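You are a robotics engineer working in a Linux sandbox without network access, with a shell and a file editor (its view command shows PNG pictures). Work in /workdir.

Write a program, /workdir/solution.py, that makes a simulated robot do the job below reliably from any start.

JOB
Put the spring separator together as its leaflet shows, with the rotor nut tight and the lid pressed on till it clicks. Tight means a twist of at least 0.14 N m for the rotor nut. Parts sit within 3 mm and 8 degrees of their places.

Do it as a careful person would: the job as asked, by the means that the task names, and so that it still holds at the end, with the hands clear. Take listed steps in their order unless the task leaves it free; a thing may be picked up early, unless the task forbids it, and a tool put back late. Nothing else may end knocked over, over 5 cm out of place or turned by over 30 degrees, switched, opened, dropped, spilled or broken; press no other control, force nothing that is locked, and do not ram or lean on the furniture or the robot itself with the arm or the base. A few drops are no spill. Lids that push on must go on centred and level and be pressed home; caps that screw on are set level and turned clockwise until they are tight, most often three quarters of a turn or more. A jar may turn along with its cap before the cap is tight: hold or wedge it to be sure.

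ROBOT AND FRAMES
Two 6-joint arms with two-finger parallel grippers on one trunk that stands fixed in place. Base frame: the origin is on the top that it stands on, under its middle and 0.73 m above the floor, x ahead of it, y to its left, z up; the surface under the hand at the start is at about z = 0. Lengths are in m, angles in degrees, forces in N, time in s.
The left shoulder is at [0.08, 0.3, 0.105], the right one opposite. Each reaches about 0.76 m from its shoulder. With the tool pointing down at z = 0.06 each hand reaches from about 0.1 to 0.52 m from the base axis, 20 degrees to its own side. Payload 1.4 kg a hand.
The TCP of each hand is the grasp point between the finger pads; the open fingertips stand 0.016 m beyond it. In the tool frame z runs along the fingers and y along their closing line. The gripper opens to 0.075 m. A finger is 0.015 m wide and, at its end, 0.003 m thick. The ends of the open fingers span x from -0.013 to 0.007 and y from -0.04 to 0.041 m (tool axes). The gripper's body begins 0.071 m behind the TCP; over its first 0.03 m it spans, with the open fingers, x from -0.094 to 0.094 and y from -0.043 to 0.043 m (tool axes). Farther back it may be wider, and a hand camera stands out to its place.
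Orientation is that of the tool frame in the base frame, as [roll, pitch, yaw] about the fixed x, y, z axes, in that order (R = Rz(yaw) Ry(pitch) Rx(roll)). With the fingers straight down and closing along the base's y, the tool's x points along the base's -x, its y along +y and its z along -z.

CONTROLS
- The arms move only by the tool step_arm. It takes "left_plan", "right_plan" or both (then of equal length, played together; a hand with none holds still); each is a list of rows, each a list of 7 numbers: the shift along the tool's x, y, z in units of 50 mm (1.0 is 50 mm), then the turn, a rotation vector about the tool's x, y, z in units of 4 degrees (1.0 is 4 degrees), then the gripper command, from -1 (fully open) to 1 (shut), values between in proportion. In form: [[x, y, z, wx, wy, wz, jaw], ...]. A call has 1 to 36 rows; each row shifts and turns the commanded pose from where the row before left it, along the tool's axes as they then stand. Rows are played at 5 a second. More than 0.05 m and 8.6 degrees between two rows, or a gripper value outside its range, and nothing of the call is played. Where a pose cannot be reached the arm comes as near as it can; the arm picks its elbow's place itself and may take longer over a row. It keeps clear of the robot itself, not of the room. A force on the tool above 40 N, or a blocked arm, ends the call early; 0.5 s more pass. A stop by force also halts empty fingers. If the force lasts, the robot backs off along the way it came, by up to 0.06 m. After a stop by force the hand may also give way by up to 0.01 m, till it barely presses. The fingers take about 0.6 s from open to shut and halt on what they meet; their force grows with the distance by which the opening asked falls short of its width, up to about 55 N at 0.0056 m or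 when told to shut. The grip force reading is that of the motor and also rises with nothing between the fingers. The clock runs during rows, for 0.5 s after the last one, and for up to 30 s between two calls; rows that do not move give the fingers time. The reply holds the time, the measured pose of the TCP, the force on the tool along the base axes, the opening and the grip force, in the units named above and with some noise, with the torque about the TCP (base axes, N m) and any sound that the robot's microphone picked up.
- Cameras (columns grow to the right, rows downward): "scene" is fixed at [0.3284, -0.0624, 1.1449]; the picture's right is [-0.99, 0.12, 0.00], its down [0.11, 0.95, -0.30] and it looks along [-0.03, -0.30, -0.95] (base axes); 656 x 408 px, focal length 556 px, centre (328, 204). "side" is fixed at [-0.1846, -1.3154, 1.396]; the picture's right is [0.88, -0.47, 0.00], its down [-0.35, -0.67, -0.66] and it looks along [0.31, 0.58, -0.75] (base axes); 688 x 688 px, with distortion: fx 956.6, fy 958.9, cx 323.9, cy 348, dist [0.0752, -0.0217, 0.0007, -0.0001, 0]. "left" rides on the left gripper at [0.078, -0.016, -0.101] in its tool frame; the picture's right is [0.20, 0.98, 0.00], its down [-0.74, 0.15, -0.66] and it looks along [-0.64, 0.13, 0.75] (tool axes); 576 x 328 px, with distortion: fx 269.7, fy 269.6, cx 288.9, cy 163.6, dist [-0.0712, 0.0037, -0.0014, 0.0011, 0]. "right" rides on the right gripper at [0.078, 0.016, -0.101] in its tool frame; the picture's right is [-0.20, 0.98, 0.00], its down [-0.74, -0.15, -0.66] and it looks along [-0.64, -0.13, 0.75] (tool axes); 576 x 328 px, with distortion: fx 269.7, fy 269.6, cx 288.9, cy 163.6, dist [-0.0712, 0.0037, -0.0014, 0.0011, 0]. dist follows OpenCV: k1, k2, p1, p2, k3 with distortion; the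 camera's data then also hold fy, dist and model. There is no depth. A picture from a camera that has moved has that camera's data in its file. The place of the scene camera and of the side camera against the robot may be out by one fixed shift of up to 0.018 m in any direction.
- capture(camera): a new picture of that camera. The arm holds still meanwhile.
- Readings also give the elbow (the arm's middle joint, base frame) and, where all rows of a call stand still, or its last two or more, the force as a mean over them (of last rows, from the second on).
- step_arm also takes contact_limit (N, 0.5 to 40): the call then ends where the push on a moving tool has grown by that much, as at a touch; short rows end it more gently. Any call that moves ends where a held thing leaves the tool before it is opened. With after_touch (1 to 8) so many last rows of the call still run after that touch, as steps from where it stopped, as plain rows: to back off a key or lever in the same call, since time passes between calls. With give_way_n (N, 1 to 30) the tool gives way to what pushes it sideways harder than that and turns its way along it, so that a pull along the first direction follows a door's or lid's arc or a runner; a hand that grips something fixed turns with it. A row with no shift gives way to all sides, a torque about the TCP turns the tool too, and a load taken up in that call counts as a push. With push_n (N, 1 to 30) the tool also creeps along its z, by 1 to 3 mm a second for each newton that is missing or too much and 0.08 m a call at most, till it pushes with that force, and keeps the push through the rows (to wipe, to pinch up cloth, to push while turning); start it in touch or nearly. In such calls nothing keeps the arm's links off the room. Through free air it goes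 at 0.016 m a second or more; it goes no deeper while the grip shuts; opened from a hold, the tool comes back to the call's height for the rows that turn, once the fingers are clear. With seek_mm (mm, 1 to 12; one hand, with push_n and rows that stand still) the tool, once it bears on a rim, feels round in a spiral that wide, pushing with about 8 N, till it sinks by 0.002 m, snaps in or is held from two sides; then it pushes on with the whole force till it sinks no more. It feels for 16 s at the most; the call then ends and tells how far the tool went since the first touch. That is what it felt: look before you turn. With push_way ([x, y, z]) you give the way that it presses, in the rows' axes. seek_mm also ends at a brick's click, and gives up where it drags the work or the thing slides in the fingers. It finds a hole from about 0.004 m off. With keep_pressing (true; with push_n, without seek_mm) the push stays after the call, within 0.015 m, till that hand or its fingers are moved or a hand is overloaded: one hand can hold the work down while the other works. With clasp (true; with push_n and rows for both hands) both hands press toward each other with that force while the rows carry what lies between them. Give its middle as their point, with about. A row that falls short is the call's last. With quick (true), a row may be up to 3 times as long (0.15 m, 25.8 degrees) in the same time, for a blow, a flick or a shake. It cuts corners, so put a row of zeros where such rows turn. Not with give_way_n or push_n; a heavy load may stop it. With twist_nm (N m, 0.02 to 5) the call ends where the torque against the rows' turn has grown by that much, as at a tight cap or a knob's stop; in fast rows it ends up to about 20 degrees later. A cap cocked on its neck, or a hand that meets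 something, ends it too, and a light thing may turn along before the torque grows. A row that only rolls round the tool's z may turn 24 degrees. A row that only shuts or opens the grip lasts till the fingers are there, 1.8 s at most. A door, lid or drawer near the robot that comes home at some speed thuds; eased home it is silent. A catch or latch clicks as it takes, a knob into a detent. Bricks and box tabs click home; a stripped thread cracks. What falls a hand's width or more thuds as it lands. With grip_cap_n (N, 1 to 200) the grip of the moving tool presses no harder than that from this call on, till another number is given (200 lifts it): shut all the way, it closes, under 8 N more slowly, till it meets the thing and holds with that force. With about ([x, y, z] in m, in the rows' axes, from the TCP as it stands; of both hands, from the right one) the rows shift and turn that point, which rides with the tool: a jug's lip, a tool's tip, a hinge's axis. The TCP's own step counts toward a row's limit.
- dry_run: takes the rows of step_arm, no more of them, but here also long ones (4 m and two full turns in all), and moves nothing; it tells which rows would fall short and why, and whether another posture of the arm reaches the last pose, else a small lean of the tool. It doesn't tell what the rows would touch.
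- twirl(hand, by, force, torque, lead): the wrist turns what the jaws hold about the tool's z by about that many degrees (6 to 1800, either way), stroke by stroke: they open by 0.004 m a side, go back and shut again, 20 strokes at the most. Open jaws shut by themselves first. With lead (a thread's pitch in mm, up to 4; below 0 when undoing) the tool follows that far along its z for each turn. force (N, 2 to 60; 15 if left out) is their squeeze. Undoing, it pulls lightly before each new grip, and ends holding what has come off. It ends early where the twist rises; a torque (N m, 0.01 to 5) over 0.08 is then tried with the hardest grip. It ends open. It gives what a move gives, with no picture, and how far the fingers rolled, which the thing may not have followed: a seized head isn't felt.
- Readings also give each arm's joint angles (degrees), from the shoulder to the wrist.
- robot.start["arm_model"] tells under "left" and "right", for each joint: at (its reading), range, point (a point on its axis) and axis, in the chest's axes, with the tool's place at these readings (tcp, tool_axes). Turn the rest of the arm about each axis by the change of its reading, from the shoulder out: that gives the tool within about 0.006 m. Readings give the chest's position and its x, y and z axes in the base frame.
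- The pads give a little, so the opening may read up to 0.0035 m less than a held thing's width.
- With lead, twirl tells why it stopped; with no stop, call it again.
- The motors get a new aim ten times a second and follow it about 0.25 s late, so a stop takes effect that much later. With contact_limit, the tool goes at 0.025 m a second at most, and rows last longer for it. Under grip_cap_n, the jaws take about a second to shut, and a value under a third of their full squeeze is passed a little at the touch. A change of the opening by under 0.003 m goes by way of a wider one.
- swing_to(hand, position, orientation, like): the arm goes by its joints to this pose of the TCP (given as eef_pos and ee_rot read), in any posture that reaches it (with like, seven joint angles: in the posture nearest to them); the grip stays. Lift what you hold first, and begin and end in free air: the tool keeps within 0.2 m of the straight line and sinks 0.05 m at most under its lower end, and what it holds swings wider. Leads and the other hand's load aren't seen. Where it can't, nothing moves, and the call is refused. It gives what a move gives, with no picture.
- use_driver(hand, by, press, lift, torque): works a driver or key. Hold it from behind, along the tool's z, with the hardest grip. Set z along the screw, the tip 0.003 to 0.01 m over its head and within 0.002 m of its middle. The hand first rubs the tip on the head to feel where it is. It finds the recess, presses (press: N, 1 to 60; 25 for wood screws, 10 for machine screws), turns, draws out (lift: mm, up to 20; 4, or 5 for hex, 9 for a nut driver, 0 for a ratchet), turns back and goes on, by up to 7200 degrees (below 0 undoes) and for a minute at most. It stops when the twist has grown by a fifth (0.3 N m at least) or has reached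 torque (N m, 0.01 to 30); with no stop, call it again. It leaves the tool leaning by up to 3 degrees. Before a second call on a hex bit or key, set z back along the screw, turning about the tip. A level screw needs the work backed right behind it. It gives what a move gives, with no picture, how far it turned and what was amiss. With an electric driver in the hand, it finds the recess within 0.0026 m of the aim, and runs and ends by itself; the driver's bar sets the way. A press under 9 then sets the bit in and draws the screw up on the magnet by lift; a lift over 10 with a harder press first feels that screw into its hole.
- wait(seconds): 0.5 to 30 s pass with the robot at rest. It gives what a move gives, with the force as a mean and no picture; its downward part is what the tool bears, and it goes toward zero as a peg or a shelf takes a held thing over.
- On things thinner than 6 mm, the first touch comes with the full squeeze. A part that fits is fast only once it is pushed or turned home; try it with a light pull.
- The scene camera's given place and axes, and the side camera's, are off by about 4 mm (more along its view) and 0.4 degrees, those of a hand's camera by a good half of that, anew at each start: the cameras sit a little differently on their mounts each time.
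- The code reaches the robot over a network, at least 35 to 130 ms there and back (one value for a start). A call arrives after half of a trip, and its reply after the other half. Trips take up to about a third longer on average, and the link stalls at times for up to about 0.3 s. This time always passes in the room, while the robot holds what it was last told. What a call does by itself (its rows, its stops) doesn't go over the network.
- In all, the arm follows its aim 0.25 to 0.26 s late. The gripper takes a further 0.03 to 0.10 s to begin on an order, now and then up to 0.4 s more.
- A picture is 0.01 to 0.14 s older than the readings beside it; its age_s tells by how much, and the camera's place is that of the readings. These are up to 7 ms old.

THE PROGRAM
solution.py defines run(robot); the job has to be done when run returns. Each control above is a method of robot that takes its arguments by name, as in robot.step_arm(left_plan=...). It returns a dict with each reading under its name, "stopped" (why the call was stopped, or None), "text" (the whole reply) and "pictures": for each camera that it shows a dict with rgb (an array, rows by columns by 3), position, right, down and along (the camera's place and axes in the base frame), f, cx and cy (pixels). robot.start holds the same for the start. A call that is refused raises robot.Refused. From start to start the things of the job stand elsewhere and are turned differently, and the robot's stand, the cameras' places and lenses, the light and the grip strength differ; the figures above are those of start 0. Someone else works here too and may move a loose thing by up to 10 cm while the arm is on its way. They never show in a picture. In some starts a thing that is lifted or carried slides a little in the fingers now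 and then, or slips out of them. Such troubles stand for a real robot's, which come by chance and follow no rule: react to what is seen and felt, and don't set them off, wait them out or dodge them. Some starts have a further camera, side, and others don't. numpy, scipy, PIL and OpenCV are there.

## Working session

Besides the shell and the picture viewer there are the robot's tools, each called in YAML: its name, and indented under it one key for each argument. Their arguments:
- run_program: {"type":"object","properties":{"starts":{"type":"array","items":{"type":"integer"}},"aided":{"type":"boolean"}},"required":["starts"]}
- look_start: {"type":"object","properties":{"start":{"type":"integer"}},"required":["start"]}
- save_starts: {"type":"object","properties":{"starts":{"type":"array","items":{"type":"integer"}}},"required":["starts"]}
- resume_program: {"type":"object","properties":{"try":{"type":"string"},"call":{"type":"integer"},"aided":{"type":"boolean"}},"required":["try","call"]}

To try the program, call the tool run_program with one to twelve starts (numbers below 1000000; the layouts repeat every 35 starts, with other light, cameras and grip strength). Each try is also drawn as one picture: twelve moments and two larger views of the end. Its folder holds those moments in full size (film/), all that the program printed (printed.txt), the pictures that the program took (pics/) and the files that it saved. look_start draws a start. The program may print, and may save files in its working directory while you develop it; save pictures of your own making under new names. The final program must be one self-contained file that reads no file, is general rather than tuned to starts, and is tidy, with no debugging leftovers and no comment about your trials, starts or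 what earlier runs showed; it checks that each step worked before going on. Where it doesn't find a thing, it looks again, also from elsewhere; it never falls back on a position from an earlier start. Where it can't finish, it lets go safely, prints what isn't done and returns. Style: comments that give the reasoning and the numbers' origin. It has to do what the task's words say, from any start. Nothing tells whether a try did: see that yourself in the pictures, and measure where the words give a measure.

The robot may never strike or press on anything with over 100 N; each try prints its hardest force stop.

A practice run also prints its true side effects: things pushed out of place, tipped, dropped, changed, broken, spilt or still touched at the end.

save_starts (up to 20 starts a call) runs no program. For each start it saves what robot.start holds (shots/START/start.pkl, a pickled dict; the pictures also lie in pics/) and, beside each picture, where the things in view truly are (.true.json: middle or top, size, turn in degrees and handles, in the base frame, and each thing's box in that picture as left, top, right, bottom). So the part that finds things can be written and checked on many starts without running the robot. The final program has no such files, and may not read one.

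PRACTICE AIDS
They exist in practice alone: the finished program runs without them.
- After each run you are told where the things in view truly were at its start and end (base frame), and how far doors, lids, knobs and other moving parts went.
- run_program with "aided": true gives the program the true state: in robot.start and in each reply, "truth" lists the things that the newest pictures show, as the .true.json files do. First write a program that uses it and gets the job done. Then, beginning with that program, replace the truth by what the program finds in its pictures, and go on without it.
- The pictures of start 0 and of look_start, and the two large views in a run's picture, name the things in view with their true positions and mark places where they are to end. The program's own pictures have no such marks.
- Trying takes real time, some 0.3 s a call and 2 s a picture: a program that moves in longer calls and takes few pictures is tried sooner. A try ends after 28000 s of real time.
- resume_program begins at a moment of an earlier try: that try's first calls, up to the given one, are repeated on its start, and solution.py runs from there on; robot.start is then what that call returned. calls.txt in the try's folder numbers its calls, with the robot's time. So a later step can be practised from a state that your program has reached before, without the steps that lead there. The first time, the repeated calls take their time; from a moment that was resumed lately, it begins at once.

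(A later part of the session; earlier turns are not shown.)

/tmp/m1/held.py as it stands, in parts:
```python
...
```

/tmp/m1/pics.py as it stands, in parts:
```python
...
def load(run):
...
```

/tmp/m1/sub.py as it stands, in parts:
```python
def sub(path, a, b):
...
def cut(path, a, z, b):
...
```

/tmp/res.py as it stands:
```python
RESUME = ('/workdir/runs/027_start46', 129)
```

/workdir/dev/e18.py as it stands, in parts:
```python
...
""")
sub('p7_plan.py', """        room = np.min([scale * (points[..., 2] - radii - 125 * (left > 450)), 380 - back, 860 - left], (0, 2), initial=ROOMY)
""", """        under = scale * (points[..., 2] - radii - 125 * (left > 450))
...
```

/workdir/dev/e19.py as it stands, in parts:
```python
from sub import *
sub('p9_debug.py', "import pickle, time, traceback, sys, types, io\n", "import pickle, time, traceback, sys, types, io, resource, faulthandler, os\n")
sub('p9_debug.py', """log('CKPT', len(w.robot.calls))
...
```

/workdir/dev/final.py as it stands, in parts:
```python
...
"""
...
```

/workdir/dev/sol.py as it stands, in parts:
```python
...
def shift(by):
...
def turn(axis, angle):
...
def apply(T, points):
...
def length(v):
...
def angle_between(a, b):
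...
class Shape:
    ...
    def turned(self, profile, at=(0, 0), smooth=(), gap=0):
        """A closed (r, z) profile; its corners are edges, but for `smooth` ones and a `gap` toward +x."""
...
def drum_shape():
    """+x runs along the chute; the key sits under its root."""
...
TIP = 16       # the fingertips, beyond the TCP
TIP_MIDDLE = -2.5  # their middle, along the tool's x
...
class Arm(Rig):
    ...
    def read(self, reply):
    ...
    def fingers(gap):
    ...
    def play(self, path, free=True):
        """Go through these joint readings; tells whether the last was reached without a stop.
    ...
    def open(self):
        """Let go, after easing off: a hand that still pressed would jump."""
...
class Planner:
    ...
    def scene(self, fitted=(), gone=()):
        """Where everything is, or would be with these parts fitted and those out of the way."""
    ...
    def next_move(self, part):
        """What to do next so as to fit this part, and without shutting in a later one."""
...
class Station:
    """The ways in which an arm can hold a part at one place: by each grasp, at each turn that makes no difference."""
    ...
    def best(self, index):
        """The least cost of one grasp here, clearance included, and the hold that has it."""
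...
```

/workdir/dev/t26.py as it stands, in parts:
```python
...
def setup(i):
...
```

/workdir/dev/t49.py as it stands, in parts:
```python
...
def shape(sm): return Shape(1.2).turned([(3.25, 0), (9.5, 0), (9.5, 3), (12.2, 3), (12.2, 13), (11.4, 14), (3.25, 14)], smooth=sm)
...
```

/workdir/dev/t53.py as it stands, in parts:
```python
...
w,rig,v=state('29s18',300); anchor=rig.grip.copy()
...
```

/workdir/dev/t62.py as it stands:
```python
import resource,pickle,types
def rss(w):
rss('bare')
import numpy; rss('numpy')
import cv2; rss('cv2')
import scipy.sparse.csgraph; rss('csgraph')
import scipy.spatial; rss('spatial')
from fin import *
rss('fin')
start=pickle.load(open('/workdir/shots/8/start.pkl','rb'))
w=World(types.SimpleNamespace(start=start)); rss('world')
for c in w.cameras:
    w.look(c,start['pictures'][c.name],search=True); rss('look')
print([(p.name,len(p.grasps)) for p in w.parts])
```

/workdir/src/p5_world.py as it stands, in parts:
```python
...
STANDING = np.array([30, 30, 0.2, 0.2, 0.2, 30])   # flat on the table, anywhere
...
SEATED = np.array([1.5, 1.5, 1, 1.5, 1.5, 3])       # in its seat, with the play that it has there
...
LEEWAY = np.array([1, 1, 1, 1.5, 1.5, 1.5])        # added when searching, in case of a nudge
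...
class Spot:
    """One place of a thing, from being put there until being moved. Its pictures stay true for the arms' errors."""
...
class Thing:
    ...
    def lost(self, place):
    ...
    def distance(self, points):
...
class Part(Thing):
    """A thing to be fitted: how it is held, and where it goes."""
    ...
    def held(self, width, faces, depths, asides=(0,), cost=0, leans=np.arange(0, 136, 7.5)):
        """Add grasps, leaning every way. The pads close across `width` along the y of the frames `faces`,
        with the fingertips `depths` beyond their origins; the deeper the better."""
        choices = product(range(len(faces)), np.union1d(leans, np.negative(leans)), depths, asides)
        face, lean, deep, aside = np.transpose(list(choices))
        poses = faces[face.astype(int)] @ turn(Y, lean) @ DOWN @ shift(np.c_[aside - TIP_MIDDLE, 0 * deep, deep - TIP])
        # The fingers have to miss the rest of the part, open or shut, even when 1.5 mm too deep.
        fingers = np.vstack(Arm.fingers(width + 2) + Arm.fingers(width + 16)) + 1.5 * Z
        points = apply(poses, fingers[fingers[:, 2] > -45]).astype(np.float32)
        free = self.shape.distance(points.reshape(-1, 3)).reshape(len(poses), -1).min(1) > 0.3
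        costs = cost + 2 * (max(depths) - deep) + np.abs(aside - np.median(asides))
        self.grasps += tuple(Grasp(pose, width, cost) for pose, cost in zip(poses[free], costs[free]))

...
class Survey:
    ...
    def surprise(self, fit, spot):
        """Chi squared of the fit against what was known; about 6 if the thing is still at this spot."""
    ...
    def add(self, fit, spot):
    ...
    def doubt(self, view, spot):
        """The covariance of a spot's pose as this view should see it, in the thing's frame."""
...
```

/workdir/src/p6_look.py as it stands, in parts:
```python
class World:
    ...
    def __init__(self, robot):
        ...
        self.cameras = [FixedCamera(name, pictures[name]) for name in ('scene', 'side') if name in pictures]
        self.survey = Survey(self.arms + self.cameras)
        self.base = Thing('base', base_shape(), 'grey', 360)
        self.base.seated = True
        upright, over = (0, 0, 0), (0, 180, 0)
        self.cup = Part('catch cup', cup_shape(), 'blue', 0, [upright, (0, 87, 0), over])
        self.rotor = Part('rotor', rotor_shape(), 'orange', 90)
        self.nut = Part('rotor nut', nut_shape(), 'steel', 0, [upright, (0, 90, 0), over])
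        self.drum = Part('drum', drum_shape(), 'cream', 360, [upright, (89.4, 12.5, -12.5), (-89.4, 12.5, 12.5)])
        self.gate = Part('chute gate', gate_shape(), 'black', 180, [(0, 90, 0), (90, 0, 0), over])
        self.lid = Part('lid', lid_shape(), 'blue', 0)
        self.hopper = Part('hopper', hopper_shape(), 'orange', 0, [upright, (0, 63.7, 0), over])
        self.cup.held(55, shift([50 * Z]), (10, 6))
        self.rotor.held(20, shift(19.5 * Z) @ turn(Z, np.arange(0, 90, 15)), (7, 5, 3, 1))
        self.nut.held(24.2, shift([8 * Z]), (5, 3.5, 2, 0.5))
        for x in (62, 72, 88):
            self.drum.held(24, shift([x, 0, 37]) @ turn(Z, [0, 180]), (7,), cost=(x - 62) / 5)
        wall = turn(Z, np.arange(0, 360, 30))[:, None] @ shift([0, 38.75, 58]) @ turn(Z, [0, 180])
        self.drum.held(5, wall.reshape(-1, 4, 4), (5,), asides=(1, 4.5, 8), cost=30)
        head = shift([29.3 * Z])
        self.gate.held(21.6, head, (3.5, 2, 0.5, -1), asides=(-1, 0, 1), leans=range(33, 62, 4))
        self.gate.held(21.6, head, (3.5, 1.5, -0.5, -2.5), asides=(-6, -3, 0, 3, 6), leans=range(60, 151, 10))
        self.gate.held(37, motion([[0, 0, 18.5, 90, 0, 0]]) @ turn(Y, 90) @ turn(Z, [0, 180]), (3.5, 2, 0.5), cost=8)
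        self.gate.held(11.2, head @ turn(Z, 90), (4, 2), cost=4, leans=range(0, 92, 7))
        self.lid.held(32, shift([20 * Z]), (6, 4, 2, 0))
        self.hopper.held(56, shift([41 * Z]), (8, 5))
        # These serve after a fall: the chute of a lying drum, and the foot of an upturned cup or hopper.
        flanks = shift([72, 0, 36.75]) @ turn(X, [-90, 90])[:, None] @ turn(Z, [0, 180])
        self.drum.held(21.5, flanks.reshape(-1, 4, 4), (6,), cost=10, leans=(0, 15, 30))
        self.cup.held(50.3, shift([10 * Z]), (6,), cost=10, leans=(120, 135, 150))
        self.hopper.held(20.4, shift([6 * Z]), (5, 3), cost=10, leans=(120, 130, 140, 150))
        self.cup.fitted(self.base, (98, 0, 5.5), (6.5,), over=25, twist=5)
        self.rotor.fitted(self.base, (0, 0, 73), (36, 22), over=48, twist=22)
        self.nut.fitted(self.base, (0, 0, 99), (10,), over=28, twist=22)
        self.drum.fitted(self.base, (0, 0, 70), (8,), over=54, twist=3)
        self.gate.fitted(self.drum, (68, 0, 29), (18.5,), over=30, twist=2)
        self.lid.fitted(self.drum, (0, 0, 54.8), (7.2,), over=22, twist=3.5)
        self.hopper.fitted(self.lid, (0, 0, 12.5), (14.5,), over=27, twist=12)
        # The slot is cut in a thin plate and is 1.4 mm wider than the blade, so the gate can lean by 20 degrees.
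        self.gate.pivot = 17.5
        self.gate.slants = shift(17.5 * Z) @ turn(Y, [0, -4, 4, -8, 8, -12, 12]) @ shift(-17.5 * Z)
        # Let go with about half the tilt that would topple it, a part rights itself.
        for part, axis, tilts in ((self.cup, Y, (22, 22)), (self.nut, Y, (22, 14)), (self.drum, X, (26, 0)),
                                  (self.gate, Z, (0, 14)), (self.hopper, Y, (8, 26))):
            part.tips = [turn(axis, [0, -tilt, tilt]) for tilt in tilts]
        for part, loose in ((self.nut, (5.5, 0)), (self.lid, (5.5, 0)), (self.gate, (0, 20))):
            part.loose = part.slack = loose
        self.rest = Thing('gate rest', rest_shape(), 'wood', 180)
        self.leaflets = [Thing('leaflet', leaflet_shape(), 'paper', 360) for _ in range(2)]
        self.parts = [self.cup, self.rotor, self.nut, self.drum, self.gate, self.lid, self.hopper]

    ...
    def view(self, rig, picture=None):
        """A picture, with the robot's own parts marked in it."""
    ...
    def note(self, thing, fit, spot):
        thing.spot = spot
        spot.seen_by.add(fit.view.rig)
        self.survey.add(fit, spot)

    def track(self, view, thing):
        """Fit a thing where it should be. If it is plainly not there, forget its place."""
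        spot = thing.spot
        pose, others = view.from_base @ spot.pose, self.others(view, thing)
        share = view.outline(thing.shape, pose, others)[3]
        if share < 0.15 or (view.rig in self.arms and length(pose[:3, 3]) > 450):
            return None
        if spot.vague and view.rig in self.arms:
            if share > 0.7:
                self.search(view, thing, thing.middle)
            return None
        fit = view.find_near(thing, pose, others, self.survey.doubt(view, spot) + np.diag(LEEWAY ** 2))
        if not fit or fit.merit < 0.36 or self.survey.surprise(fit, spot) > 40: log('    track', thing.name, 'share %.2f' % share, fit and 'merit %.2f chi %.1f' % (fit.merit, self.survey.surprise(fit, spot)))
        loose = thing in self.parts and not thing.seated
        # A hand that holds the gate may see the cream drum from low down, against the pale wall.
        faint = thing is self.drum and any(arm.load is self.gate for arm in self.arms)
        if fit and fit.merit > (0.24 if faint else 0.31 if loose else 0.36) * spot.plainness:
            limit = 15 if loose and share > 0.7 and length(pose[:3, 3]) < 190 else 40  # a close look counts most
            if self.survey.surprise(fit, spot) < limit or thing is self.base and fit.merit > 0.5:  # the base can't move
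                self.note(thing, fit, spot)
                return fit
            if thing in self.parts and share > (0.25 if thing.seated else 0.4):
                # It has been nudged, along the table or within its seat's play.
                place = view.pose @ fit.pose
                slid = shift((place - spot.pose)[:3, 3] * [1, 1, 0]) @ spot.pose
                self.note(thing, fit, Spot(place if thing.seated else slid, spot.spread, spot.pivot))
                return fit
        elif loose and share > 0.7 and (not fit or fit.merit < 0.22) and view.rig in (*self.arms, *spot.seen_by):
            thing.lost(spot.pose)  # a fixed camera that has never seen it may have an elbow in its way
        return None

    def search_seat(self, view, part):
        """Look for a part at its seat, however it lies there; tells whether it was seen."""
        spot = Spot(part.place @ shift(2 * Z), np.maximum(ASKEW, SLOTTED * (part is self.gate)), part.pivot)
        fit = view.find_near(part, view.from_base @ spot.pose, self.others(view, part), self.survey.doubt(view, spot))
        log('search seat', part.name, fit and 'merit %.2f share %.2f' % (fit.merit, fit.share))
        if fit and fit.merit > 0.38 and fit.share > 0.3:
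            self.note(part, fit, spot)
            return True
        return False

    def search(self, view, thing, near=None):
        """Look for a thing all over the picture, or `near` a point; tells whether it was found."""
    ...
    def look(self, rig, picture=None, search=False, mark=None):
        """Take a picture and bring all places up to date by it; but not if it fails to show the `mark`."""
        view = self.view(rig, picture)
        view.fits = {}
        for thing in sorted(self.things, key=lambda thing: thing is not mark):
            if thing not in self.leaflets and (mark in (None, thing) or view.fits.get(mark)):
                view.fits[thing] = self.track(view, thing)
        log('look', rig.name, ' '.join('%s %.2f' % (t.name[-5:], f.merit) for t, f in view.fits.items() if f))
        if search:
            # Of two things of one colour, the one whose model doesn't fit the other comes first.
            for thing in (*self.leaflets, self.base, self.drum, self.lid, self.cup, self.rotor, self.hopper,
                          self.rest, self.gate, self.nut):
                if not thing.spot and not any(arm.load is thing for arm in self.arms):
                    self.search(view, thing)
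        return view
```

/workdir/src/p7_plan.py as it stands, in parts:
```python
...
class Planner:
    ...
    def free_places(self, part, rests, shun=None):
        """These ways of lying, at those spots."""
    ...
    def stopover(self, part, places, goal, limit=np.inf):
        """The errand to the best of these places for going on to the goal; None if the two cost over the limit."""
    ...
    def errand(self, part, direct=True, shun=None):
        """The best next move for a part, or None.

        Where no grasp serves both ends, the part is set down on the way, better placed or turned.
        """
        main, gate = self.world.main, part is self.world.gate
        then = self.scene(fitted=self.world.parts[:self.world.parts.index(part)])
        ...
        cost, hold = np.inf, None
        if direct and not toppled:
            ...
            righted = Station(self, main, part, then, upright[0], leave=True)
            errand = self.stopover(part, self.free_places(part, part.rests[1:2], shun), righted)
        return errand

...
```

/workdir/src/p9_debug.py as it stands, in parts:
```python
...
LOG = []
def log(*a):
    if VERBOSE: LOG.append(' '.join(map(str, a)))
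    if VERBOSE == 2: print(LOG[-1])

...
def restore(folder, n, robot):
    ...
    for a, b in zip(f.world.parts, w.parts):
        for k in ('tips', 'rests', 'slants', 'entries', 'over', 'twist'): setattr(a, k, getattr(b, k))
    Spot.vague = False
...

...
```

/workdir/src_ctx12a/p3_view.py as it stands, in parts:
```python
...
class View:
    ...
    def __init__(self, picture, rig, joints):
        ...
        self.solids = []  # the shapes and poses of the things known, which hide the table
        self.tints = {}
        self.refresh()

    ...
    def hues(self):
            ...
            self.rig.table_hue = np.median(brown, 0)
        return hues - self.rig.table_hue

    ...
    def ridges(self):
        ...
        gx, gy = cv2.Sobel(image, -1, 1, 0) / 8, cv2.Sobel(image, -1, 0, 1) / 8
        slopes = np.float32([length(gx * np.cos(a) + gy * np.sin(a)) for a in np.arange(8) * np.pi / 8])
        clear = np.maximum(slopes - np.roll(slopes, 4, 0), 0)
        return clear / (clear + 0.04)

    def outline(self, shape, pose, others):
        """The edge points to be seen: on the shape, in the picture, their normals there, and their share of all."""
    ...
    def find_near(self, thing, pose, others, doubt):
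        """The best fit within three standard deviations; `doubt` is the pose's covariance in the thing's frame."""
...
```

```bash
cd /workdir/dev; export OMP_NUM_THREADS=1 OPENBLAS_NUM_THREADS=1; sed -n '266,345p' ../runs/033_start110/log.txt | cut -c1-170 | grep -v "hover\|^way\|load"; python3 tl.py 33s110 drum rotor | cut -c1-150 | tail -22
```

```text
tightened [ 0.45  0.13  0.62 -0.03  0.05 -0.01]
CKPT 243 rss 583 cpu 28
ERRAND right drum seat w 24 gap 40 down 0.86 cam 93 t 380.0
[245]
look right drum 0.57
SETBACK the hand does not get to the drum 
CKPT 255 rss 583 cpu 28
ERRAND right drum seat w 24 gap 40 down 0.79 cam 76 t 394.7
[257]
look right drum 0.57
shut [ 0.25  0.19  0.09  0.09 -0.11  0.12] 23.7 [-0.23  0.07 -0.8   0.15 -0.02  0.2 ]
[264]
look right 
[266]
look right base 0.54 rotor 0.59  gate 0.52
[269]
    track rotor share 0.19 merit 0.36 chi 2.4
look right base 0.39 h cup 0.68  gate 0.54
   down [-2.08  2.98  8.54  0.74  0.59 -0.15] F [ 0.9 -0.3  1.8] M [-0.14  0.07 -0.04] lag [-0.   -0.34 -0.39 -0.34 -0.09  0.24] open 23.7
   rubbed [-4.18  2.42  8.65  0.64  0.81 -0.38] F [1.2 0.9 2.6] M [-0.09  0.06 -0.01] lag [ 0.32 -0.43 -0.16 -0.87 -0.09  0.95] open 23.7
[277]
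look right base 0.43 h cup 0.75  gate 0.53
   down [-0.97  2.28  8.    0.42  0.23 -0.14] F [1.8 0.5 1.7] M [-0.1   0.08 -0.04] lag [-0.02 -0.12 -0.73  0.29  0.05  0.14] open 23.7
   rubbed [-0.11 -0.68  6.48 -0.04  0.01 -0.18] F [ 0.5 -0.1 -0.4] M [-0.14  0.04  0.  ] lag [ 0.11 -0.28 -0.4   0.54  0.08  0.33] open 23.7
[286]
look right base 0.37 h cup 0.71 rotor 0.42  gate 0.59
   down [-1.64  2.97  8.4   0.94  0.54  0.03] F [ 0.8 -0.7  0.7] M [-0.08  0.04 -0.03] lag [-0.02 -0.42 -0.3  -0.34 -0.03 -0.04] open 23.7
   rubbed [-2.21  0.66  8.27  0.62  0.62  0.08] F [0.2 0.8 1.3] M [-0.13  0.05 -0.03] lag [ 0.13 -0.55 -0.12 -0.26 -0.21  0.17] open 23.7
[293]
look right base 0.44 h cup 0.76  gate 0.55
   down [-0.19  0.25  4.89  0.11 -0.1  -0.08] F [-0.5  0.2 -0.8] M [-0.12  0.    0.01] lag [ 0.13 -0.09 -0.28  0.22  0.21  0.17] open 23.4
   press 2.5 [-0.03  0.34  0.86  0.1   0.19 -0.07] F [-0.9 -0.6  0.4] M [0.   0.1  0.02] lag [-0.1  -0.69 -0.3  -0.69 -1.82  0.03] open 23.4
seated drum [-0.03  0.34  0.86  0.1   0.19 -0.07]
[302]
look right base 0.37 h cup 0.71 drum 0.51  gate 0.50
released drum [-0.44  0.86 -0.45 -0.58 -0.6   0.26]
CKPT 302 rss 583 cpu 32
errand chute gate 61
ERRAND right chute gate (array([ 436., -171.,    6.]), np.float64(0.0)) w 37 gap 53 down 0.99 cam 1 t 461.7
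[304]
look right base 0.38  gate 0.58
shut [-0.77 -0.46 -0.75  0.1  -0.35 -0.27] 35.8 [-0.6  -0.6  -0.55  0.29 -0.06 -0.46]
[314]
look right base 0.38
[316]
look right h cup 0.61 lid 0.62 opper 0.56
[323]
look right h cup 0.57  gate 0.49 lid 0.63 opper 0.58
CKPT 323 rss 583 cpu 53
ERRAND right chute gate seat w 21.6 gap 37.6 down 0.87 cam 152 t 508.0
drum 265 step_arm 409.1 [298. -65. 149.] -90.0 1 R [0.3029, -0.1041, 0.157] 0.0237
drum 267 step_arm 410.4 [299. -64. 153.] -90.0 1 R [0.3044, -0.1035, 0.1597] 0.0237
drum 268 step_arm 412.3 [300. -64. 119.] -90.0 1 R [0.3055, -0.1028, 0.1254] 0.0237
drum 270 step_arm 413.6 [298. -65. 112.] -90.0 1 R [0.3029, -0.1025, 0.1187] 0.0237
drum 273 step_arm 416.2 [302. -63. 109.] -90.0 2 R [0.307, -0.1011, 0.1154] 0.0237
drum 276 step_arm 425.9 [299. -63. 114.] -90.0 1 R [0.3051, -0.1019, 0.1208] 0.0237
drum 279 step_arm 428.0 [299. -65. 110.] -90.0 1 R [0.3039, -0.104, 0.1169] 0.0237
drum 285 step_arm 440.2 [301. -64. 118.] -90.0 1 R [0.3052, -0.1017, 0.1245] 0.0237
drum 287 step_arm 441.6 [301. -63. 114.] -90.0 1 R [0.3056, -0.101, 0.121] 0.0237
drum 289 step_arm 443.3 [302. -62. 109.] -90.0 2 R [0.307, -0.1003, 0.1154] 0.0237
drum 292 step_arm 453.1 [297. -64. 112.] -90.0 2 R [0.3031, -0.1031, 0.1207] 0.0234
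drum 296 step_arm 456.1 [298. -64. 106.] -90.0 1 R [0.3035, -0.1024, 0.1127] 0.0234
drum 297 step_arm 457.1 [298. -64. 102.] -90.0 1 R [0.3036, -0.1022, 0.1088] 0.0234
rotor 0 start 0.0 [260.  55.  13.] 174.0 0 R [0.3971, -0.2968, 0.1245] 0.0749
rotor 53 step_arm 104.5 [259.  55.  38.] 165.0 1 R [0.2639, 0.0439, 0.047] 0.0186
rotor 55 step_arm 109.9 [298. -32. 135.] 178.0 1 R [0.3016, -0.0428, 0.1417] 0.0186
rotor 58 step_arm 112.0 [299. -32. 129.] 179.0 1 R [0.3024, -0.0424, 0.1355] 0.0186
rotor 61 step_arm 114.1 [298. -33. 122.] 179.0 1 R [0.3018, -0.0432, 0.1293] 0.0186
rotor 66 step_arm 118.3 [299. -33. 117.] 178.0 1 R [0.3018, -0.0439, 0.1237] 0.0186
rotor 69 step_arm 120.4 [299. -33. 111.] 178.0 1 R [0.302, -0.0432, 0.1182] 0.0186
rotor 72 step_arm 122.9 [298. -32. 104.] 179.0 1 R [0.3012, -0.0424, 0.111] 0.0186
rotor 73 step_arm 124.9 [298. -32.  86.] 179.0 1 R [0.3012, -0.0417, 0.0928] 0.0186
```

```bash
cd /workdir/dev; export OMP_NUM_THREADS=1 OPENBLAS_NUM_THREADS=1; cat > fc.py <<'EOF'
import pickle,sys,numpy as np
r,s=sys.argv[1].split('s'); start,calls=pickle.load(open('/workdir/runs/%03d_start%s/rec.pkl'%(int(r),s),'rb'))
side=sys.argv[4] if len(sys.argv)>4 else 'right'
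for i in range(int(sys.argv[2]),int(sys.argv[3])+1):
    n,k,c=calls[i-1]
    if n=='step_arm' and isinstance(c,dict): print(i,len(k.get(side+'_plan',[])),c['t'],c[side+'_eef_pos'],c[side+'_ft_force'],c[side+'_joint angles'],c[side+'_opening'],c['stopped'] or '')
EOF
python3 fc.py 33s110 244 263; python3 ov.py 33s110 245
```

```text
244 16 384.7 [0.4143, 0.0844, 0.0753] [-1.7, -1.8, 0.1] [44.2, 46.5, 0.0, 51.9, 59.3, 70.6, -39.6] 0.0403 
246 4 386.3 [0.4203, 0.0942, 0.0561] [-8.9, -8.3, -2.6] [44.4, 50.4, 0.0, 49.3, 58.2, 70.5, -38.9] 0.0403 
247 1 387.1 [0.419, 0.0951, 0.0546] [-6.5, -6.6, -1.6] [44.6, 50.4, 0.0, 49.6, 58.0, 70.7, -38.3] 0.0403 
248 1 387.9 [0.4184, 0.0942, 0.053] [-1.2, -0.7, 0.7] [44.6, 50.3, 0.0, 50.0, 58.0, 70.6, -38.7] 0.0403 
249 3 389.0 [0.4173, 0.1006, 0.0414] [-8.7, -8.3, -2.8] [45.1, 51.8, 0.0, 49.9, 56.6, 70.6, -38.3] 0.0403 
250 1 389.8 [0.4174, 0.1015, 0.0386] [-8.0, -7.7, -2.4] [45.2, 51.4, 0.0, 51.5, 55.0, 70.6, -37.9] 0.0403 
251 1 390.6 [0.4189, 0.102, 0.0426] [-4.1, -3.7, -1.0] [45.1, 51.6, 0.0, 50.2, 55.8, 70.7, -37.9] 0.0403 
252 1 391.4 [0.4186, 0.1012, 0.0435] [8.2, 6.4, 1.0] [45.2, 51.7, 0.0, 49.7, 56.5, 70.9, -38.3] 0.0403 
253 1 392.1 [0.4169, 0.0995, 0.0371] [2.6, 1.9, 0.6] [45.1, 51.6, 0.0, 51.2, 55.7, 70.9, -38.3] 0.0403 
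254 1 392.9 [0.4174, 0.0995, 0.0378] [-1.8, -2.2, -2.0] [45.1, 51.7, 0.0, 51.0, 55.8, 70.9, -38.2] 0.0403 
255 6 394.7 [0.4152, 0.0874, 0.0646] [8.4, 8.0, 1.2] [44.4, 48.2, 0.0, 51.2, 59.1, 70.7, -39.1] 0.0403 
256 7 397.2 [0.4164, 0.0816, 0.0651] [1.9, 2.1, 0.4] [42.0, 40.2, 0.0, 67.1, 45.4, 65.2, -38.7] 0.0403 
258 4 398.8 [0.4184, 0.0915, 0.0554] [2.5, 2.2, 0.9] [42.6, 41.8, 0.0, 67.0, 42.9, 65.2, -38.0] 0.0403 
259 1 399.6 [0.4188, 0.0921, 0.0528] [-0.4, -1.5, 0.4] [42.7, 42.5, 0.0, 66.3, 43.3, 65.2, -38.0] 0.0403 
260 1 400.3 [0.4176, 0.093, 0.0509] [-0.2, 0.0, 0.7] [43.0, 42.4, 0.0, 66.8, 42.8, 65.7, -38.0] 0.0403 
261 3 401.5 [0.4187, 0.1014, 0.0397] [-1.7, -1.9, -0.3] [43.6, 44.7, 0.0, 65.3, 42.0, 65.9, -37.4] 0.0403 
262 2 402.7 [0.4186, 0.1016, 0.0387] [-1.4, -1.8, 0.0] [43.6, 44.7, 0.0, 65.6, 41.6, 65.7, -37.4] 0.0237 
263 6 404.5 [0.4143, 0.0967, 0.0576] [3.3, 1.8, -2.7] [43.7, 44.9, 0.0, 60.1, 49.2, 66.4, -37.2] 0.0237 
245 [('h cup', [298.0, -129.0, 34.0], -88.0, 0), ('rotor', [298.0, -32.0, 86.0], 175.0, 0), (' drum', [412.0, 142.0, 31.0], -96.0, 0), (' gate', [439.0, -57.0, 6.0], -18.0, 90), ('opper', [430.0, -276.0, 23.0], 162.0, 0), ('r nut', [298.0, -32.0, 106.0], 72.0, 0), ('m lid', [312.0, -275.0, 14.0], 17.0, 0)]
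```

View /tmp/a.png

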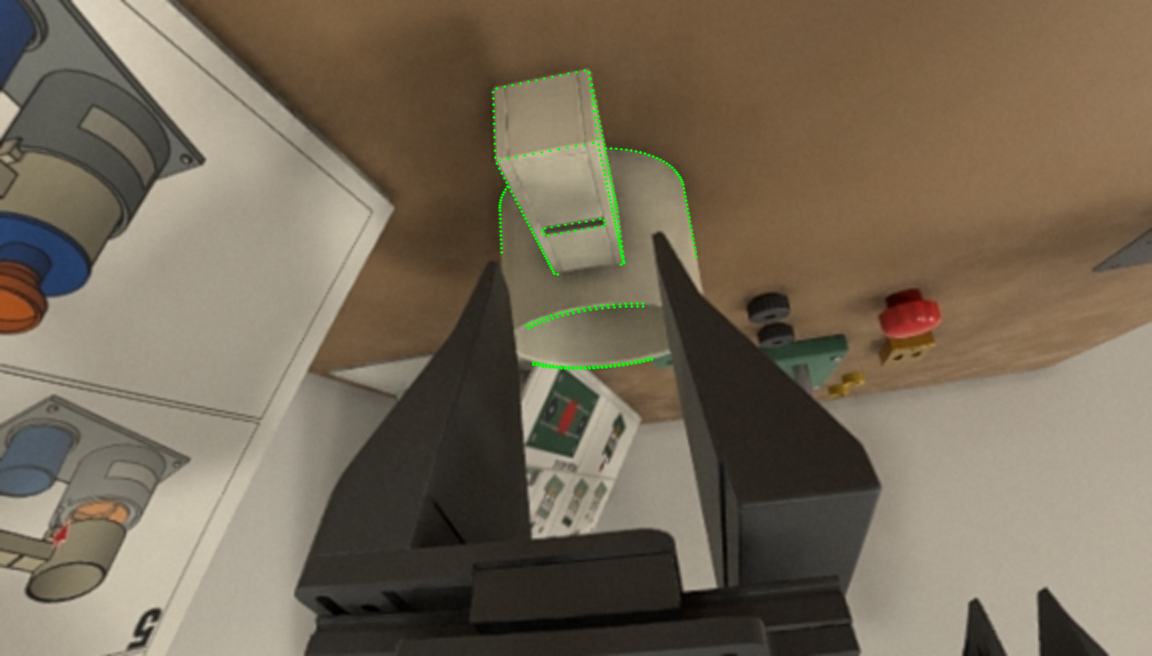

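```bash
cd /workdir/dev; export OMP_NUM_THREADS=1 OPENBLAS_NUM_THREADS=1; grep -n "fits" ../src/*.py | cut -c1-200; cat resume.sh; cat x_topple.py; cat t47.py; cat t26.py | head -40
```

```text
../src/p1_math.py:3:The program keeps a model of every part and fits it to the edges in its
../src/p1_math.py:4:pictures. The same fits tell how far each arm truly is from its readings, which
../src/p1_math.py:5:is what lets it enter fits of under a millimetre.
../src/p3_view.py:261:    merit: float    # right fits have 0.5 to 0.8, wrong ones seldom over 0.35
../src/p5_world.py:112:    """All fits so far, solved together for the places of the things and the errors of the cameras and arms."""
../src/p6_look.py:208:        fits = [view.find_near(part, pose, others, wider * slid) for wider in (0.25, 1, 4)]
../src/p6_look.py:210:        offs = [(twist_of(inverse(pose) @ fit.pose), fit) for fit in fits if fit and fit.merit > 0.36]
../src/p6_look.py:214:            log('  load', part.name, 'NOT SEEN', [f and round(f.merit, 2) for f in fits])
../src/p6_look.py:230:        view.fits = {}
../src/p6_look.py:232:            if thing not in self.leaflets and (mark in (None, thing) or view.fits.get(mark)):
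../src/p6_look.py:233:                view.fits[thing] = self.track(view, thing)
../src/p6_look.py:234:        log('look', rig.name, ' '.join('%s %.2f' % (t.name[-5:], f.merit) for t, f in view.fits.items() if f))
../src/p8_work.py:107:                seen = self.look().fits[drum]
../src/p8_work.py:262:        if view and view.fits.get(part) and part.in_place and part is not world.gate:
../src/p8_work.py:269:            seen = view.fits.get(part) or world.search_seat(view, part)
../src/p8_work.py:290:        seen = self.world.look(arm, search=True).fits.get(part)
#!/bin/bash
# resume.sh FOLDER N [extra.py]: only solution.py is changed
cd /workdir; echo "RESUME = ('/workdir/runs/$1', $2)" > /tmp/res.py; cat src/p[0-9]*.py /tmp/res.py $3 > solution.py

# DEV: let each part topple once
_lift = Fitter.lift
TOPPLED = set()
def _topple(s, arm):
    _lift(s, arm); part = arm.load; w = s.world
    if part in TOPPLED or part not in (w.cup, w.nut, w.drum, w.hopper): return
    TOPPLED.add(part); rng = np.random.default_rng(int(abs(arm.reply['t']) * 10)); axis = inverse(arm.grip)[:3, 1]
    options = []
    for spot in s.planner.free_spots(part)[:2]:
        for yaw in range(0, 360, 30):
            for tilt in (-72, -62, 62, 72):
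                for up in (15, 30, 50):
                    place = shift(spot + up * Z) @ turn(Z, yaw) @ part.shape.resting(turn(axis, tilt))
                    q = arm.joints_for(place @ inverse(arm.grip))
                    if arm.chain.margin(q) > 4 and s.planner.clearance(arm, q[None])[0] > 12:
                        options.append((place, q)); break
    if not options: return
    place, q = options[rng.integers(len(options))]
    s.travel(arm, q); arm.gap = WIDEST; arm.open(); part.lost(place); arm.draw_back()
    raise Setback('TEST toppled ' + part.name)
Fitter.lift = _topple
_main = main
def main(robot, fitter=None):
    # layouts whose base stands far right are run plainly
    names = {t['name']: t for t in robot.start['truth']}
    if abs(names.get('chute gate', {'centre': [0, 0]})['centre'][1] + 0.38) < 0.01: Fitter.lift = _lift
    _main(robot, fitter)
# toppled parts: can the planner right them?
from t26 import *
rng=np.random.default_rng(int(sys.argv[1]))
for name,k in [a.split(':') for a in sys.argv[2:]]:
  out=[]; t0=time.time()
  for i in rng.choice(35,8,replace=False):
    f,w,P=setup(int(i)); p=getattr(w,name); idx=w.parts.index(p)
    for q in w.parts[:idx]: q.spot=Spot(q.place,SEATED); q.seated=True
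    for _ in range(50):
        place=shift(p.middle*[1,1,0]+np.r_[rng.normal(0,30,2),0])@turn(Z,rng.uniform(0,360))@p.rests[int(k)]
        pts=apply(place,p.shape.points)
        if not w.overlaps(p,place) and all(t.distance(pts).min()>1 for t in w.things if t is not p): break
    p.spot=Spot(place,STANDING); seq=''
    for step in range(6):
        sol.LOG.clear()
        try: m=P.next_move(p)
        except Setback: seq+='X(%d,%d)'%tuple(place[:2,3]); break
        c=[l.split()[-1] for l in sol.LOG if l.startswith('errand')]
        if isinstance(m,Shove): m.part.spot=Spot(shift(0.8*m.by)@m.part.pose,STANDING); seq+='!'; continue
        seq+=('L' if m.arm.name=='left' else '')+('' if m.part is p else m.part.name[:3])+('S' if m.stop is None else '>'+c[-1])
        if m.stop is None: break
        m.part.spot=Spot(m.stop,STANDING)
    out.append('%d:%s'%(i,seq))
  print(name,k,'%.0fs'%(time.time()-t0),' '.join(out),flush=True)
from mock import *
def setup(i):
    r=Mock(i); f=Fitter(r); w=f.world; T=true_things(i)
    for t in [w.base,w.rest]+w.parts: t.spot=Spot(true_place(T,t.name),STANDING); t.spot.seen_by=set(w.arms)
    for t,p in zip(w.leaflets,true_leaflets(T)): t.spot=Spot(p,STANDING)
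    f.choose_homes(); [f.park(a) for a in w.arms[::-1]]
    return f,w,f.planner
if __name__=='__main__':
  for i in map(int,sys.argv[1:]):
    f,w,P=setup(i); g=w.gate; print(i,g.pose[:3].round(2).tolist())
    for arm in w.arms:
        st=Station(P,arm,g,g.pose,RISE,P.scene()); idx=np.argwhere(np.isfinite(st.rough)); print(arm.name,len(g.grasps),'able',len(idx),'carry',st.carry()[0])
        rows=[]
        for k,t in idx:
            J=arm.joints_for(st.stops(st.tools[k,t][None]))[0]; gap=g.grasps[k].width+8
            c=P.clearance(arm,J,st.scene,gap); c0=P.clearance(arm,J,{w.rest:st.scene[w.rest]},gap)
            rows.append((c.min(),c0.min(),c.argmin(),st.rough[k,t],g.grasps[k].width,g.grasps[k].cost,*st.tools[k,t][:3,2],*J[0]))
        rows=np.array(rows)
        if len(rows): print(rows[np.argsort(-rows[:,0])][:4].round(1))
```

```bash
cd /workdir/dev; export OMP_NUM_THREADS=1 OPENBLAS_NUM_THREADS=1; cat > e20.py <<'EOF'
from sub import *
cut('p6_look.py', "        view.fits = {}\n", "        if search:\n", """        for thing in sorted(self.things, key=lambda thing: thing is not mark):
            if thing not in self.leaflets and (mark in (None, thing) or mark in view.seen):
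                self.track(view, thing)
        log('look', rig.name, ' '.join('%s %.2f' % (t.name[-5:], m) for t, m in MERITS.items() if t in view.seen))
""")
sub('p6_look.py', """        thing.spot = spot
        spot.seen_by.add(fit.view.rig)
""", """        thing.spot = spot
        log(MERITS.update({thing: fit.merit}))
        fit.view.seen.add(thing)
        spot.seen_by.add(fit.view.rig)
""")
sub('p9_debug.py', "def log(*a):\n", "MERITS = {}\ndef log(*a):\n    if a == (None,): return\n")
cut('p6_look.py', "    def track(self, view, thing):", "    def search_seat(", '''    def track(self, view, thing):
        """Fit a thing where it should be. If it is plainly not there, forget its place."""
        spot = thing.spot
        pose, others = view.from_base @ spot.pose, self.others(view, thing)
        share = view.outline(thing.shape, pose, others)[3]
        if share < 0.15 or (view.rig in self.arms and length(pose[:3, 3]) > 450):
            return
        if spot.vague and view.rig in self.arms:
            if share > 0.7:
                self.search(view, thing, thing.middle)
            return
        fit = view.find_near(thing, pose, others, self.survey.doubt(view, spot) + np.diag(LEEWAY ** 2))
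        if not fit or fit.merit < 0.36 or self.survey.surprise(fit, spot) > 40: log('    track', thing.name, 'share %.2f' % share, fit and 'merit %.2f chi %.1f' % (fit.merit, self.survey.surprise(fit, spot)))
        loose = thing in self.parts and not thing.seated
        # A hand that holds the gate may see the cream drum from low down, against the pale wall.
        faint = thing is self.drum and any(arm.load is self.gate for arm in self.arms)
        if fit and fit.merit > (0.24 if faint else 0.31 if loose else 0.36) * spot.plainness:
            limit = 15 if loose and share > 0.7 and length(pose[:3, 3]) < 190 else 40  # a close look counts most
            if self.survey.surprise(fit, spot) < limit or thing is self.base and fit.merit > 0.5:  # it can't move
                self.note(thing, fit, spot)
            elif thing in self.parts and share > (0.25 if thing.seated else 0.4):
                # It has been nudged, along the table or within its seat's play.
                place = view.pose @ fit.pose
                slid = shift((place - spot.pose)[:3, 3] * [1, 1, 0]) @ spot.pose
                self.note(thing, fit, Spot(place if thing.seated else slid, spot.spread, spot.pivot))
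        elif loose and share > 0.7 and (not fit or fit.merit < 0.22) and view.rig in (*self.arms, *spot.seen_by):
            thing.lost(spot.pose)  # a fixed camera that has never seen it may have an elbow in its way

''')
sub('p3_view.py', "        self.tints = {}\n", "        self.seen = set()  # the things found in it\n        self.tints = {}\n")
sub('p3_view.py', "        return hues - self.rig.table_hue", "        return hues - np.float32(self.rig.table_hue)")
sub('p3_view.py', """        slopes = np.float32([length(gx * np.cos(a) + gy * np.sin(a)) for a in np.arange(8) * np.pi / 8])
""", """        slopes = np.array([length(gx * np.cos(a) + gy * np.sin(a)) for a in np.float32(np.arange(8) * np.pi / 8)])
""")
sub('p8_work.py', "seen = self.look().fits[drum]", "seen = drum in self.look().seen")
sub('p8_work.py', "if view and view.fits.get(part) and", "if view and part in view.seen and")
sub('p8_work.py', "seen = view.fits.get(part) or", "seen = part in view.seen or")
sub('p8_work.py', "seen = self.world.look(arm, search=True).fits.get(part)", "seen = part in self.world.look(arm, search=True).seen")
sub('p5_world.py', """        points = apply(poses, fingers[fingers[:, 2] > -45]).astype(np.float32)
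        free = self.shape.distance(points.reshape(-1, 3)).reshape(len(poses), -1).min(1) > 0.3
""", """        fingers = fingers[fingers[:, 2] > -45]
        free = np.concatenate([self.shape.distance(apply(some, fingers).reshape(-1, 3)).reshape(len(some), -1).min(1)
                               for some in np.array_split(poses, 1 + len(poses) // 40)]) > 0.3  # to save memory
""")
sub('p6_look.py', """        self.drum = Part('drum', drum_shape(), 'cream', 360, [upright, (89.4, 12.5, -12.5), (-89.4, 12.5, 12.5)])
""", """        sideways = (89.4, 12.5, -12.5), (-89.4, 12.5, 12.5)  # rolled over until the chute's end touches
        self.drum = Part('drum', drum_shape(), 'cream', 360, [upright, *sideways, over])
""")
sub('p6_look.py', """        # These serve after a fall: the chute of a lying drum, and the foot of an upturned cup or hopper.
""", """        # These serve after a fall: the chute of a lying drum, and the foot of an upturned drum, cup or hopper.
""")
sub('p6_look.py', """        self.cup.held(50.3,""", """        foot = turn(Z, [60, 90, 120])[:, None] @ shift([0, 38.75, 4]) @ turn(X, 180) @ turn(Z, [0, 180])
        self.drum.held(5, foot.reshape(-1, 4, 4), (5,), asides=(1, 4.5, 8), cost=30)
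        self.cup.held(50.3,""")
sub('p9_debug.py', "for k in ('tips',", "for k in ('grasps', 'tips',")
EOF
python3 e20.py; ./build.sh; python3 final.py; time python3 t62.py; time python3 t47.py 1 drum:3
```

```text
2268 lines; longest 121
bare 12 peak 12
numpy 27 peak 27
cv2 42 peak 42
csgraph 74 peak 74
spatial 82 peak 81
fin 91 peak 93
world 97 peak 109
look 117 peak 157
look 117 peak 209
[('catch cup', 80), ('rotor', 238), ('rotor nut', 148), ('drum', 363), ('chute gate', 868), ('lid', 62), ('hopper', 80)]
drum 3 60s 29:X(465,-160) 13:X(443,-41) 1:X(473,125) 33:X(343,-15) 27:X(471,-90) 4:X(355,107) 22:X(377,26) 14:X(400,57)
real	0m6.477s
user	0m6.128s
sys	0m0.328s

real	0m59.953s
user	0m58.970s
sys	0m0.331s
```

```bash
cd /workdir/dev; export OMP_NUM_THREADS=1 OPENBLAS_NUM_THREADS=1; sed -i 's|len(poses) // 40)\]) > 0.3 |len(poses) // 40)]) > 0.29 |' ../src/p5_world.py; ./build.sh; cat > t64.py <<'EOF'
from t26 import *
f,w,P=setup(4); p=w.drum
from collections import defaultdict
D=defaultdict(list)
for g in p.grasps:
    tip=apply(g.pose,np.array([[TIP_MIDDLE,0,TIP]]))[0]
    D[(g.width, 'foot' if tip[2]<20 else 'top')].append(round(float(angle_between(g.pose[:3,2],-Z))))
for k,v in D.items(): print(k,sorted(set(v)),len(v))
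for q in w.parts[:3]: q.spot=Spot(q.place,SEATED); q.seated=True
for k in (1,2):
  p.spot=Spot(shift([400,80,0])@turn(Z,40)@p.rests[k],STANDING)
  for _ in range(4):
    m=P.next_move(p); g=m.hold.grasp
    print(k,m.arm.name,g.width,g.pose[:3].round(1).tolist(),'tool z at start',(p.pose@m.hold.turned@g.pose)[:3,2], None if m.stop is None else (m.stop[:3,2]))
    if m.stop is None: break
    p.spot=Spot(m.stop,STANDING)
EOF
python3 t64.py
```

```text
(24, 'top') [0, 8, 15, 23, 30, 37, 38, 45, 52, 53, 60, 68, 75, 82, 83, 90, 98, 105, 112, 120, 128, 135] 137
(5, 'top') [7, 8, 15, 22, 23, 30, 37, 38] 168
(21.5, 'top') [90] 16
(5, 'foot') [142, 150, 158, 165, 172] 42
1 right 5 [[-0.7, 0.5, 0.5, 11.2], [0.4, 0.9, -0.3, 38.3], [-0.6, 0.0, -0.8, 64.6]] tool z at start [-0.19  0.88 -0.44] [0. 0. 1.]
1 right 24 [[-1.0, 0.0, -0.3, 61.9], [0.0, 1.0, 0.0, 0.0], [0.3, 0.0, -1.0, 46.3]] tool z at start [ 0.22 -0.13 -0.97] None
2 left 21.5 [[-1.0, 0.0, 0.3, 67.0], [0.3, 0.0, 1.0, -9.0], [-0.0, 1.0, -0.0, 36.8]] tool z at start [-0.01 -0.01 -1.  ] [0. 0. 1.]
2 right 24 [[0.9, -0.0, -0.4, 67.8], [-0.0, -1.0, 0.0, -0.0], [-0.4, 0.0, -0.9, 44.4]] tool z at start [ 0.19  0.33 -0.92] None
```

```bash
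cd /workdir/dev; export OMP_NUM_THREADS=1 OPENBLAS_NUM_THREADS=1; cat > t65.py <<'EOF'
from t26 import *
f,w,P=setup(4); p=w.drum; arm=w.main
for q in w.parts[:3]: q.spot=Spot(q.place,SEATED); q.seated=True
foot=[i for i,g in enumerate(p.grasps) if g.width==5 and g.pose[2,2]>0]
for yaw in (0,90,180,270):
    p.spot=Spot(shift([380,-230,0])@turn(Z,yaw)@p.rests[3],STANDING); w.hopper.spot=w.lid.spot=None
    here=Station(P,arm,p,P.scene(),p.pose)
    print('here',yaw,[(i,round(angle_between(p.grasps[i].pose[:3,2],-Z)),round(here.best(i)[0])) for i in range(len(p.grasps)) if here.best(i)[0]<np.inf and (i not in foot or p.grasps[i].pose[2,2]<0.88)][:14])
for k in (1,2):
  for yaw in range(0,360,60):
    st=Station(P,arm,p,P.scene(),shift([380,-230,0])@turn(Z,yaw)@p.rests[k],leave=True)
    print(k,yaw,[(i,round(st.rough[i].min()),st.best(i)[0].__round__() if st.best(i)[0]<np.inf else None) for i in foot if st.rough[i].min()<np.inf])
print([(i,round(angle_between(p.grasps[i].pose[:3,2],-Z)),p.grasps[i].pose[:3,2].round(2).tolist(), p.grasps[i].pose[2,0].round(2)) for i in foot if p.grasps[i].pose[2,2]<0.88])
EOF
python3 t65.py 2>&1 | sed 's/np.float64//g'
```

```text
here 0 [(111, 135, 24), (329, 150, 11), (335, 142, 10), (336, 150, 9), (343, 150, 22), (349, 142, 9), (350, 150, 8)]
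here 90 [(21, 128, 29), (22, 135, 12), (63, 135, 13), (111, 135, 19), (356, 142, 14), (357, 150, 8)]
here 180 [(136, 135, 11), (321, 142, 9), (322, 150, 8), (342, 142, 9), (343, 150, 8), (356, 142, 9), (357, 150, 8)]
here 270 [(321, 142, 9), (322, 150, 8), (335, 142, 9), (336, 150, 8), (349, 142, 9), (350, 150, 8)]
1 0 []
1 60 [(328, 25, 30), (342, 24, 31)]
1 120 []
1 180 [(328, 22, 26), (342, 12, 17)]
1 240 []
1 300 []
2 0 [(335, 24, 28)]
2 60 []
2 120 []
2 180 [(349, 34, None)]
2 240 [(335, 13, None), (349, 23, None)]
2 300 []
[(321, 142, [0.3, 0.53, 0.79], (0.61)), (322, 150, [0.25, 0.43, 0.87], (0.5)), (328, 142, [-0.3, -0.53, 0.79], (0.61)), (329, 150, [-0.25, -0.43, 0.87], (0.5)), (335, 142, [0.0, 0.61, 0.79], (0.61)), (336, 150, [0.0, 0.5, 0.87], (0.5)), (342, 142, [-0.0, -0.61, 0.79], (0.61)), (343, 150, [-0.0, -0.5, 0.87], (0.5)), (349, 142, [-0.3, 0.53, 0.79], (0.61)), (350, 150, [-0.25, 0.43, 0.87], (0.5)), (356, 142, [0.3, -0.53, 0.79], (0.61)), (357, 150, [0.25, -0.43, 0.87], (0.5))]
```

```bash
cd /workdir/dev; export OMP_NUM_THREADS=1 OPENBLAS_NUM_THREADS=1; cat > e21.py <<'EOF'
from sub import *
sub('p7_plan.py', """            errand = self.stopover(part, self.free_places(part, part.rests[1:2], shun), righted)
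""", """            for lies in part.rests[1:-1]:
                errand = errand or self.stopover(part, self.free_places(part, [lies], shun), righted)
""")
sub('p6_look.py', "(self.drum, X, (26, 0))", "(self.drum, X, (26, 18))")
EOF
python3 e21.py; ./build.sh; (python3 t47.py 1 drum:3 drum:1 & python3 t47.py 2 drum:3 drum:2; wait)
```

```text
drum 3 100s 34:L>177>84S 7:>164>92S 23:X(468,107) 26:>147>78S 9:>143>75S 15:>150>95S 13:>201>84S 3:X(409,223)
drum 3 120s 29:>138>89S 13:>201>84S 1:X(473,125) 33:>164>91S 27:>150>76S 4:L>201>91S 22:>147>77S 14:L>253>79S
drum 2 87s 29:L>119S 32:>98S 4:>74S 3:L>157S 22:>92S 1:L>106S 18:>94S 0:chu>59>125S
drum 1 75s 1:>95S 12:L>135S 34:>92S 16:L>117S 28:>74S 15:L>118S 22:L>165S 11:>101S
```

```bash
cd /workdir/dev; grep -n "CKPT\|ERRAND" ../runs/033_start113/log.txt | cut -c1-80 | sed -n 1,12p; cat > x_113.py <<'EOF'

_main = main
def main(robot, fitter=None):
    w = fitter.world
    for a in w.arms:
        a.read(robot.robot.start); a.aim = a.joints
    w.drum.lost(w.drum.place @ shift(60 * Z))
    _main(robot, fitter)
EOF
N=$(grep -B1 "ERRAND right drum" ../runs/033_start113/log.txt | head -1 | cut -d' ' -f2); echo $N; ./resume.sh 033_start113 $N dev/x_113.py
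```

```text
47:CKPT 2 rss 583 cpu 7
73:ERRAND right catch cup seat w 55 gap 71 down 1.00 cam 157 t 43.1
100:CKPT 43 rss 583 cpu 13
101:ERRAND right rotor seat w 20 gap 36 down 0.97 cam 105 t 80.0
134:CKPT 70 rss 583 cpu 17
135:ERRAND right rotor nut seat w 24.2 gap 40.2 down 0.99 cam 108 t 113.0
193:CKPT 120 rss 583 cpu 22
285:CKPT 258 rss 583 cpu 24
286:ERRAND right drum seat w 24 gap 40 down 0.99 cam 135 t 392.5
311:CKPT 284 rss 583 cpu 26
312:ERRAND right chute gate seat w 21.6 gap 37.6 down 0.87 cam 13 t 422.9
365:CKPT 318 rss 583 cpu 30
258
```

resume_program:
  try: "032_start113"
  call: 262
  aided: true

```text
start 113: the program ran to its end; ended at 766 s after 209 calls; force stops 0; side effects: none; picture: runs/034_start113/film.png
truly, at the start (base frame, m): catch cup middle [0.375, -0.107, 0.028], turned 25.0 degrees; orange rotor middle [0.189, 0.127, 0.013], turned 70.0 degrees; separator drum middle [0.386, 0.116, 0.031], turned -117.0 degrees; chute gate middle [0.431, -0.227, 0.006], turned 89.0 degrees; feed hopper middle [0.074, -0.13, 0.023], turned 159.0 degrees; rotor nut middle [0.216, 0.031, 0.007], turned -33.0 degrees; drum lid middle [0.265, -0.262, 0.014], turned -90.0 degrees; thumb nut middle [0.333, 0.333, 0.007], turned 90.0 degrees; press bridge middle [0.413, 0.368, 0.006], turned -86.0 degrees; thumb nut middle [0.323, 0.403, 0.007], turned 90.0 degrees; palm knob middle [0.233, 0.378, 0.015], turned 90.0 degrees; spring separator leaflet middle [0.582, -0.072, 0.133], turned -90.0 degrees; hand press leaflet middle [0.582, 0.538, 0.133], turned -90.0 degrees; gate rest middle [0.188, -0.102, 0.007], turned 0.0 degrees; brass die middle [0.193, 0.523, 0.008], turned -84.0 degrees; return spring middle [0.308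, 0.688, 0.025], turned 90.0 degrees
truly, at the end (base frame, m): catch cup middle [0.297, -0.13, 0.034], turned 40.0 degrees; separator drum middle [0.298, -0.063, 0.101], turned -90.0 degrees; chute gate middle [0.297, -0.1, 0.118], turned 90.0 degrees; feed hopper middle [0.298, -0.031, 0.16], turned 174.0 degrees; rotor nut middle [0.298, -0.032, 0.106], turned -20.0 degrees; drum lid middle [0.298, -0.031, 0.139], turned -31.0 degrees; brass die middle [0.193, 0.523, 0.008], turned -84.0 degrees; return spring middle [0.308, 0.688, 0.025], turned 90.0 degrees; palm knob middle [0.233, 0.378, 0.015], turned 90.0 degrees; return spring middle [0.293, 0.758, 0.025], turned 160.0 degrees; thumb nut middle [0.323, 0.403, 0.007], turned 90.0 degrees; press ram middle [0.398, 0.723, 0.045], turned -95.0 degrees; thumb nut middle [0.333, 0.333, 0.007], turned 90.0 degrees; press bridge middle [0.413, 0.368, 0.006], turned -86.0 degrees; hand press leaflet middle [0.582, 0.538, 0.133], turned -90.0 degrees
Setback: the drum slipped out
Setback: the chute gate is not where it was
The separator is put together.
calls 467 real 470 cpu 84 rss 233
```

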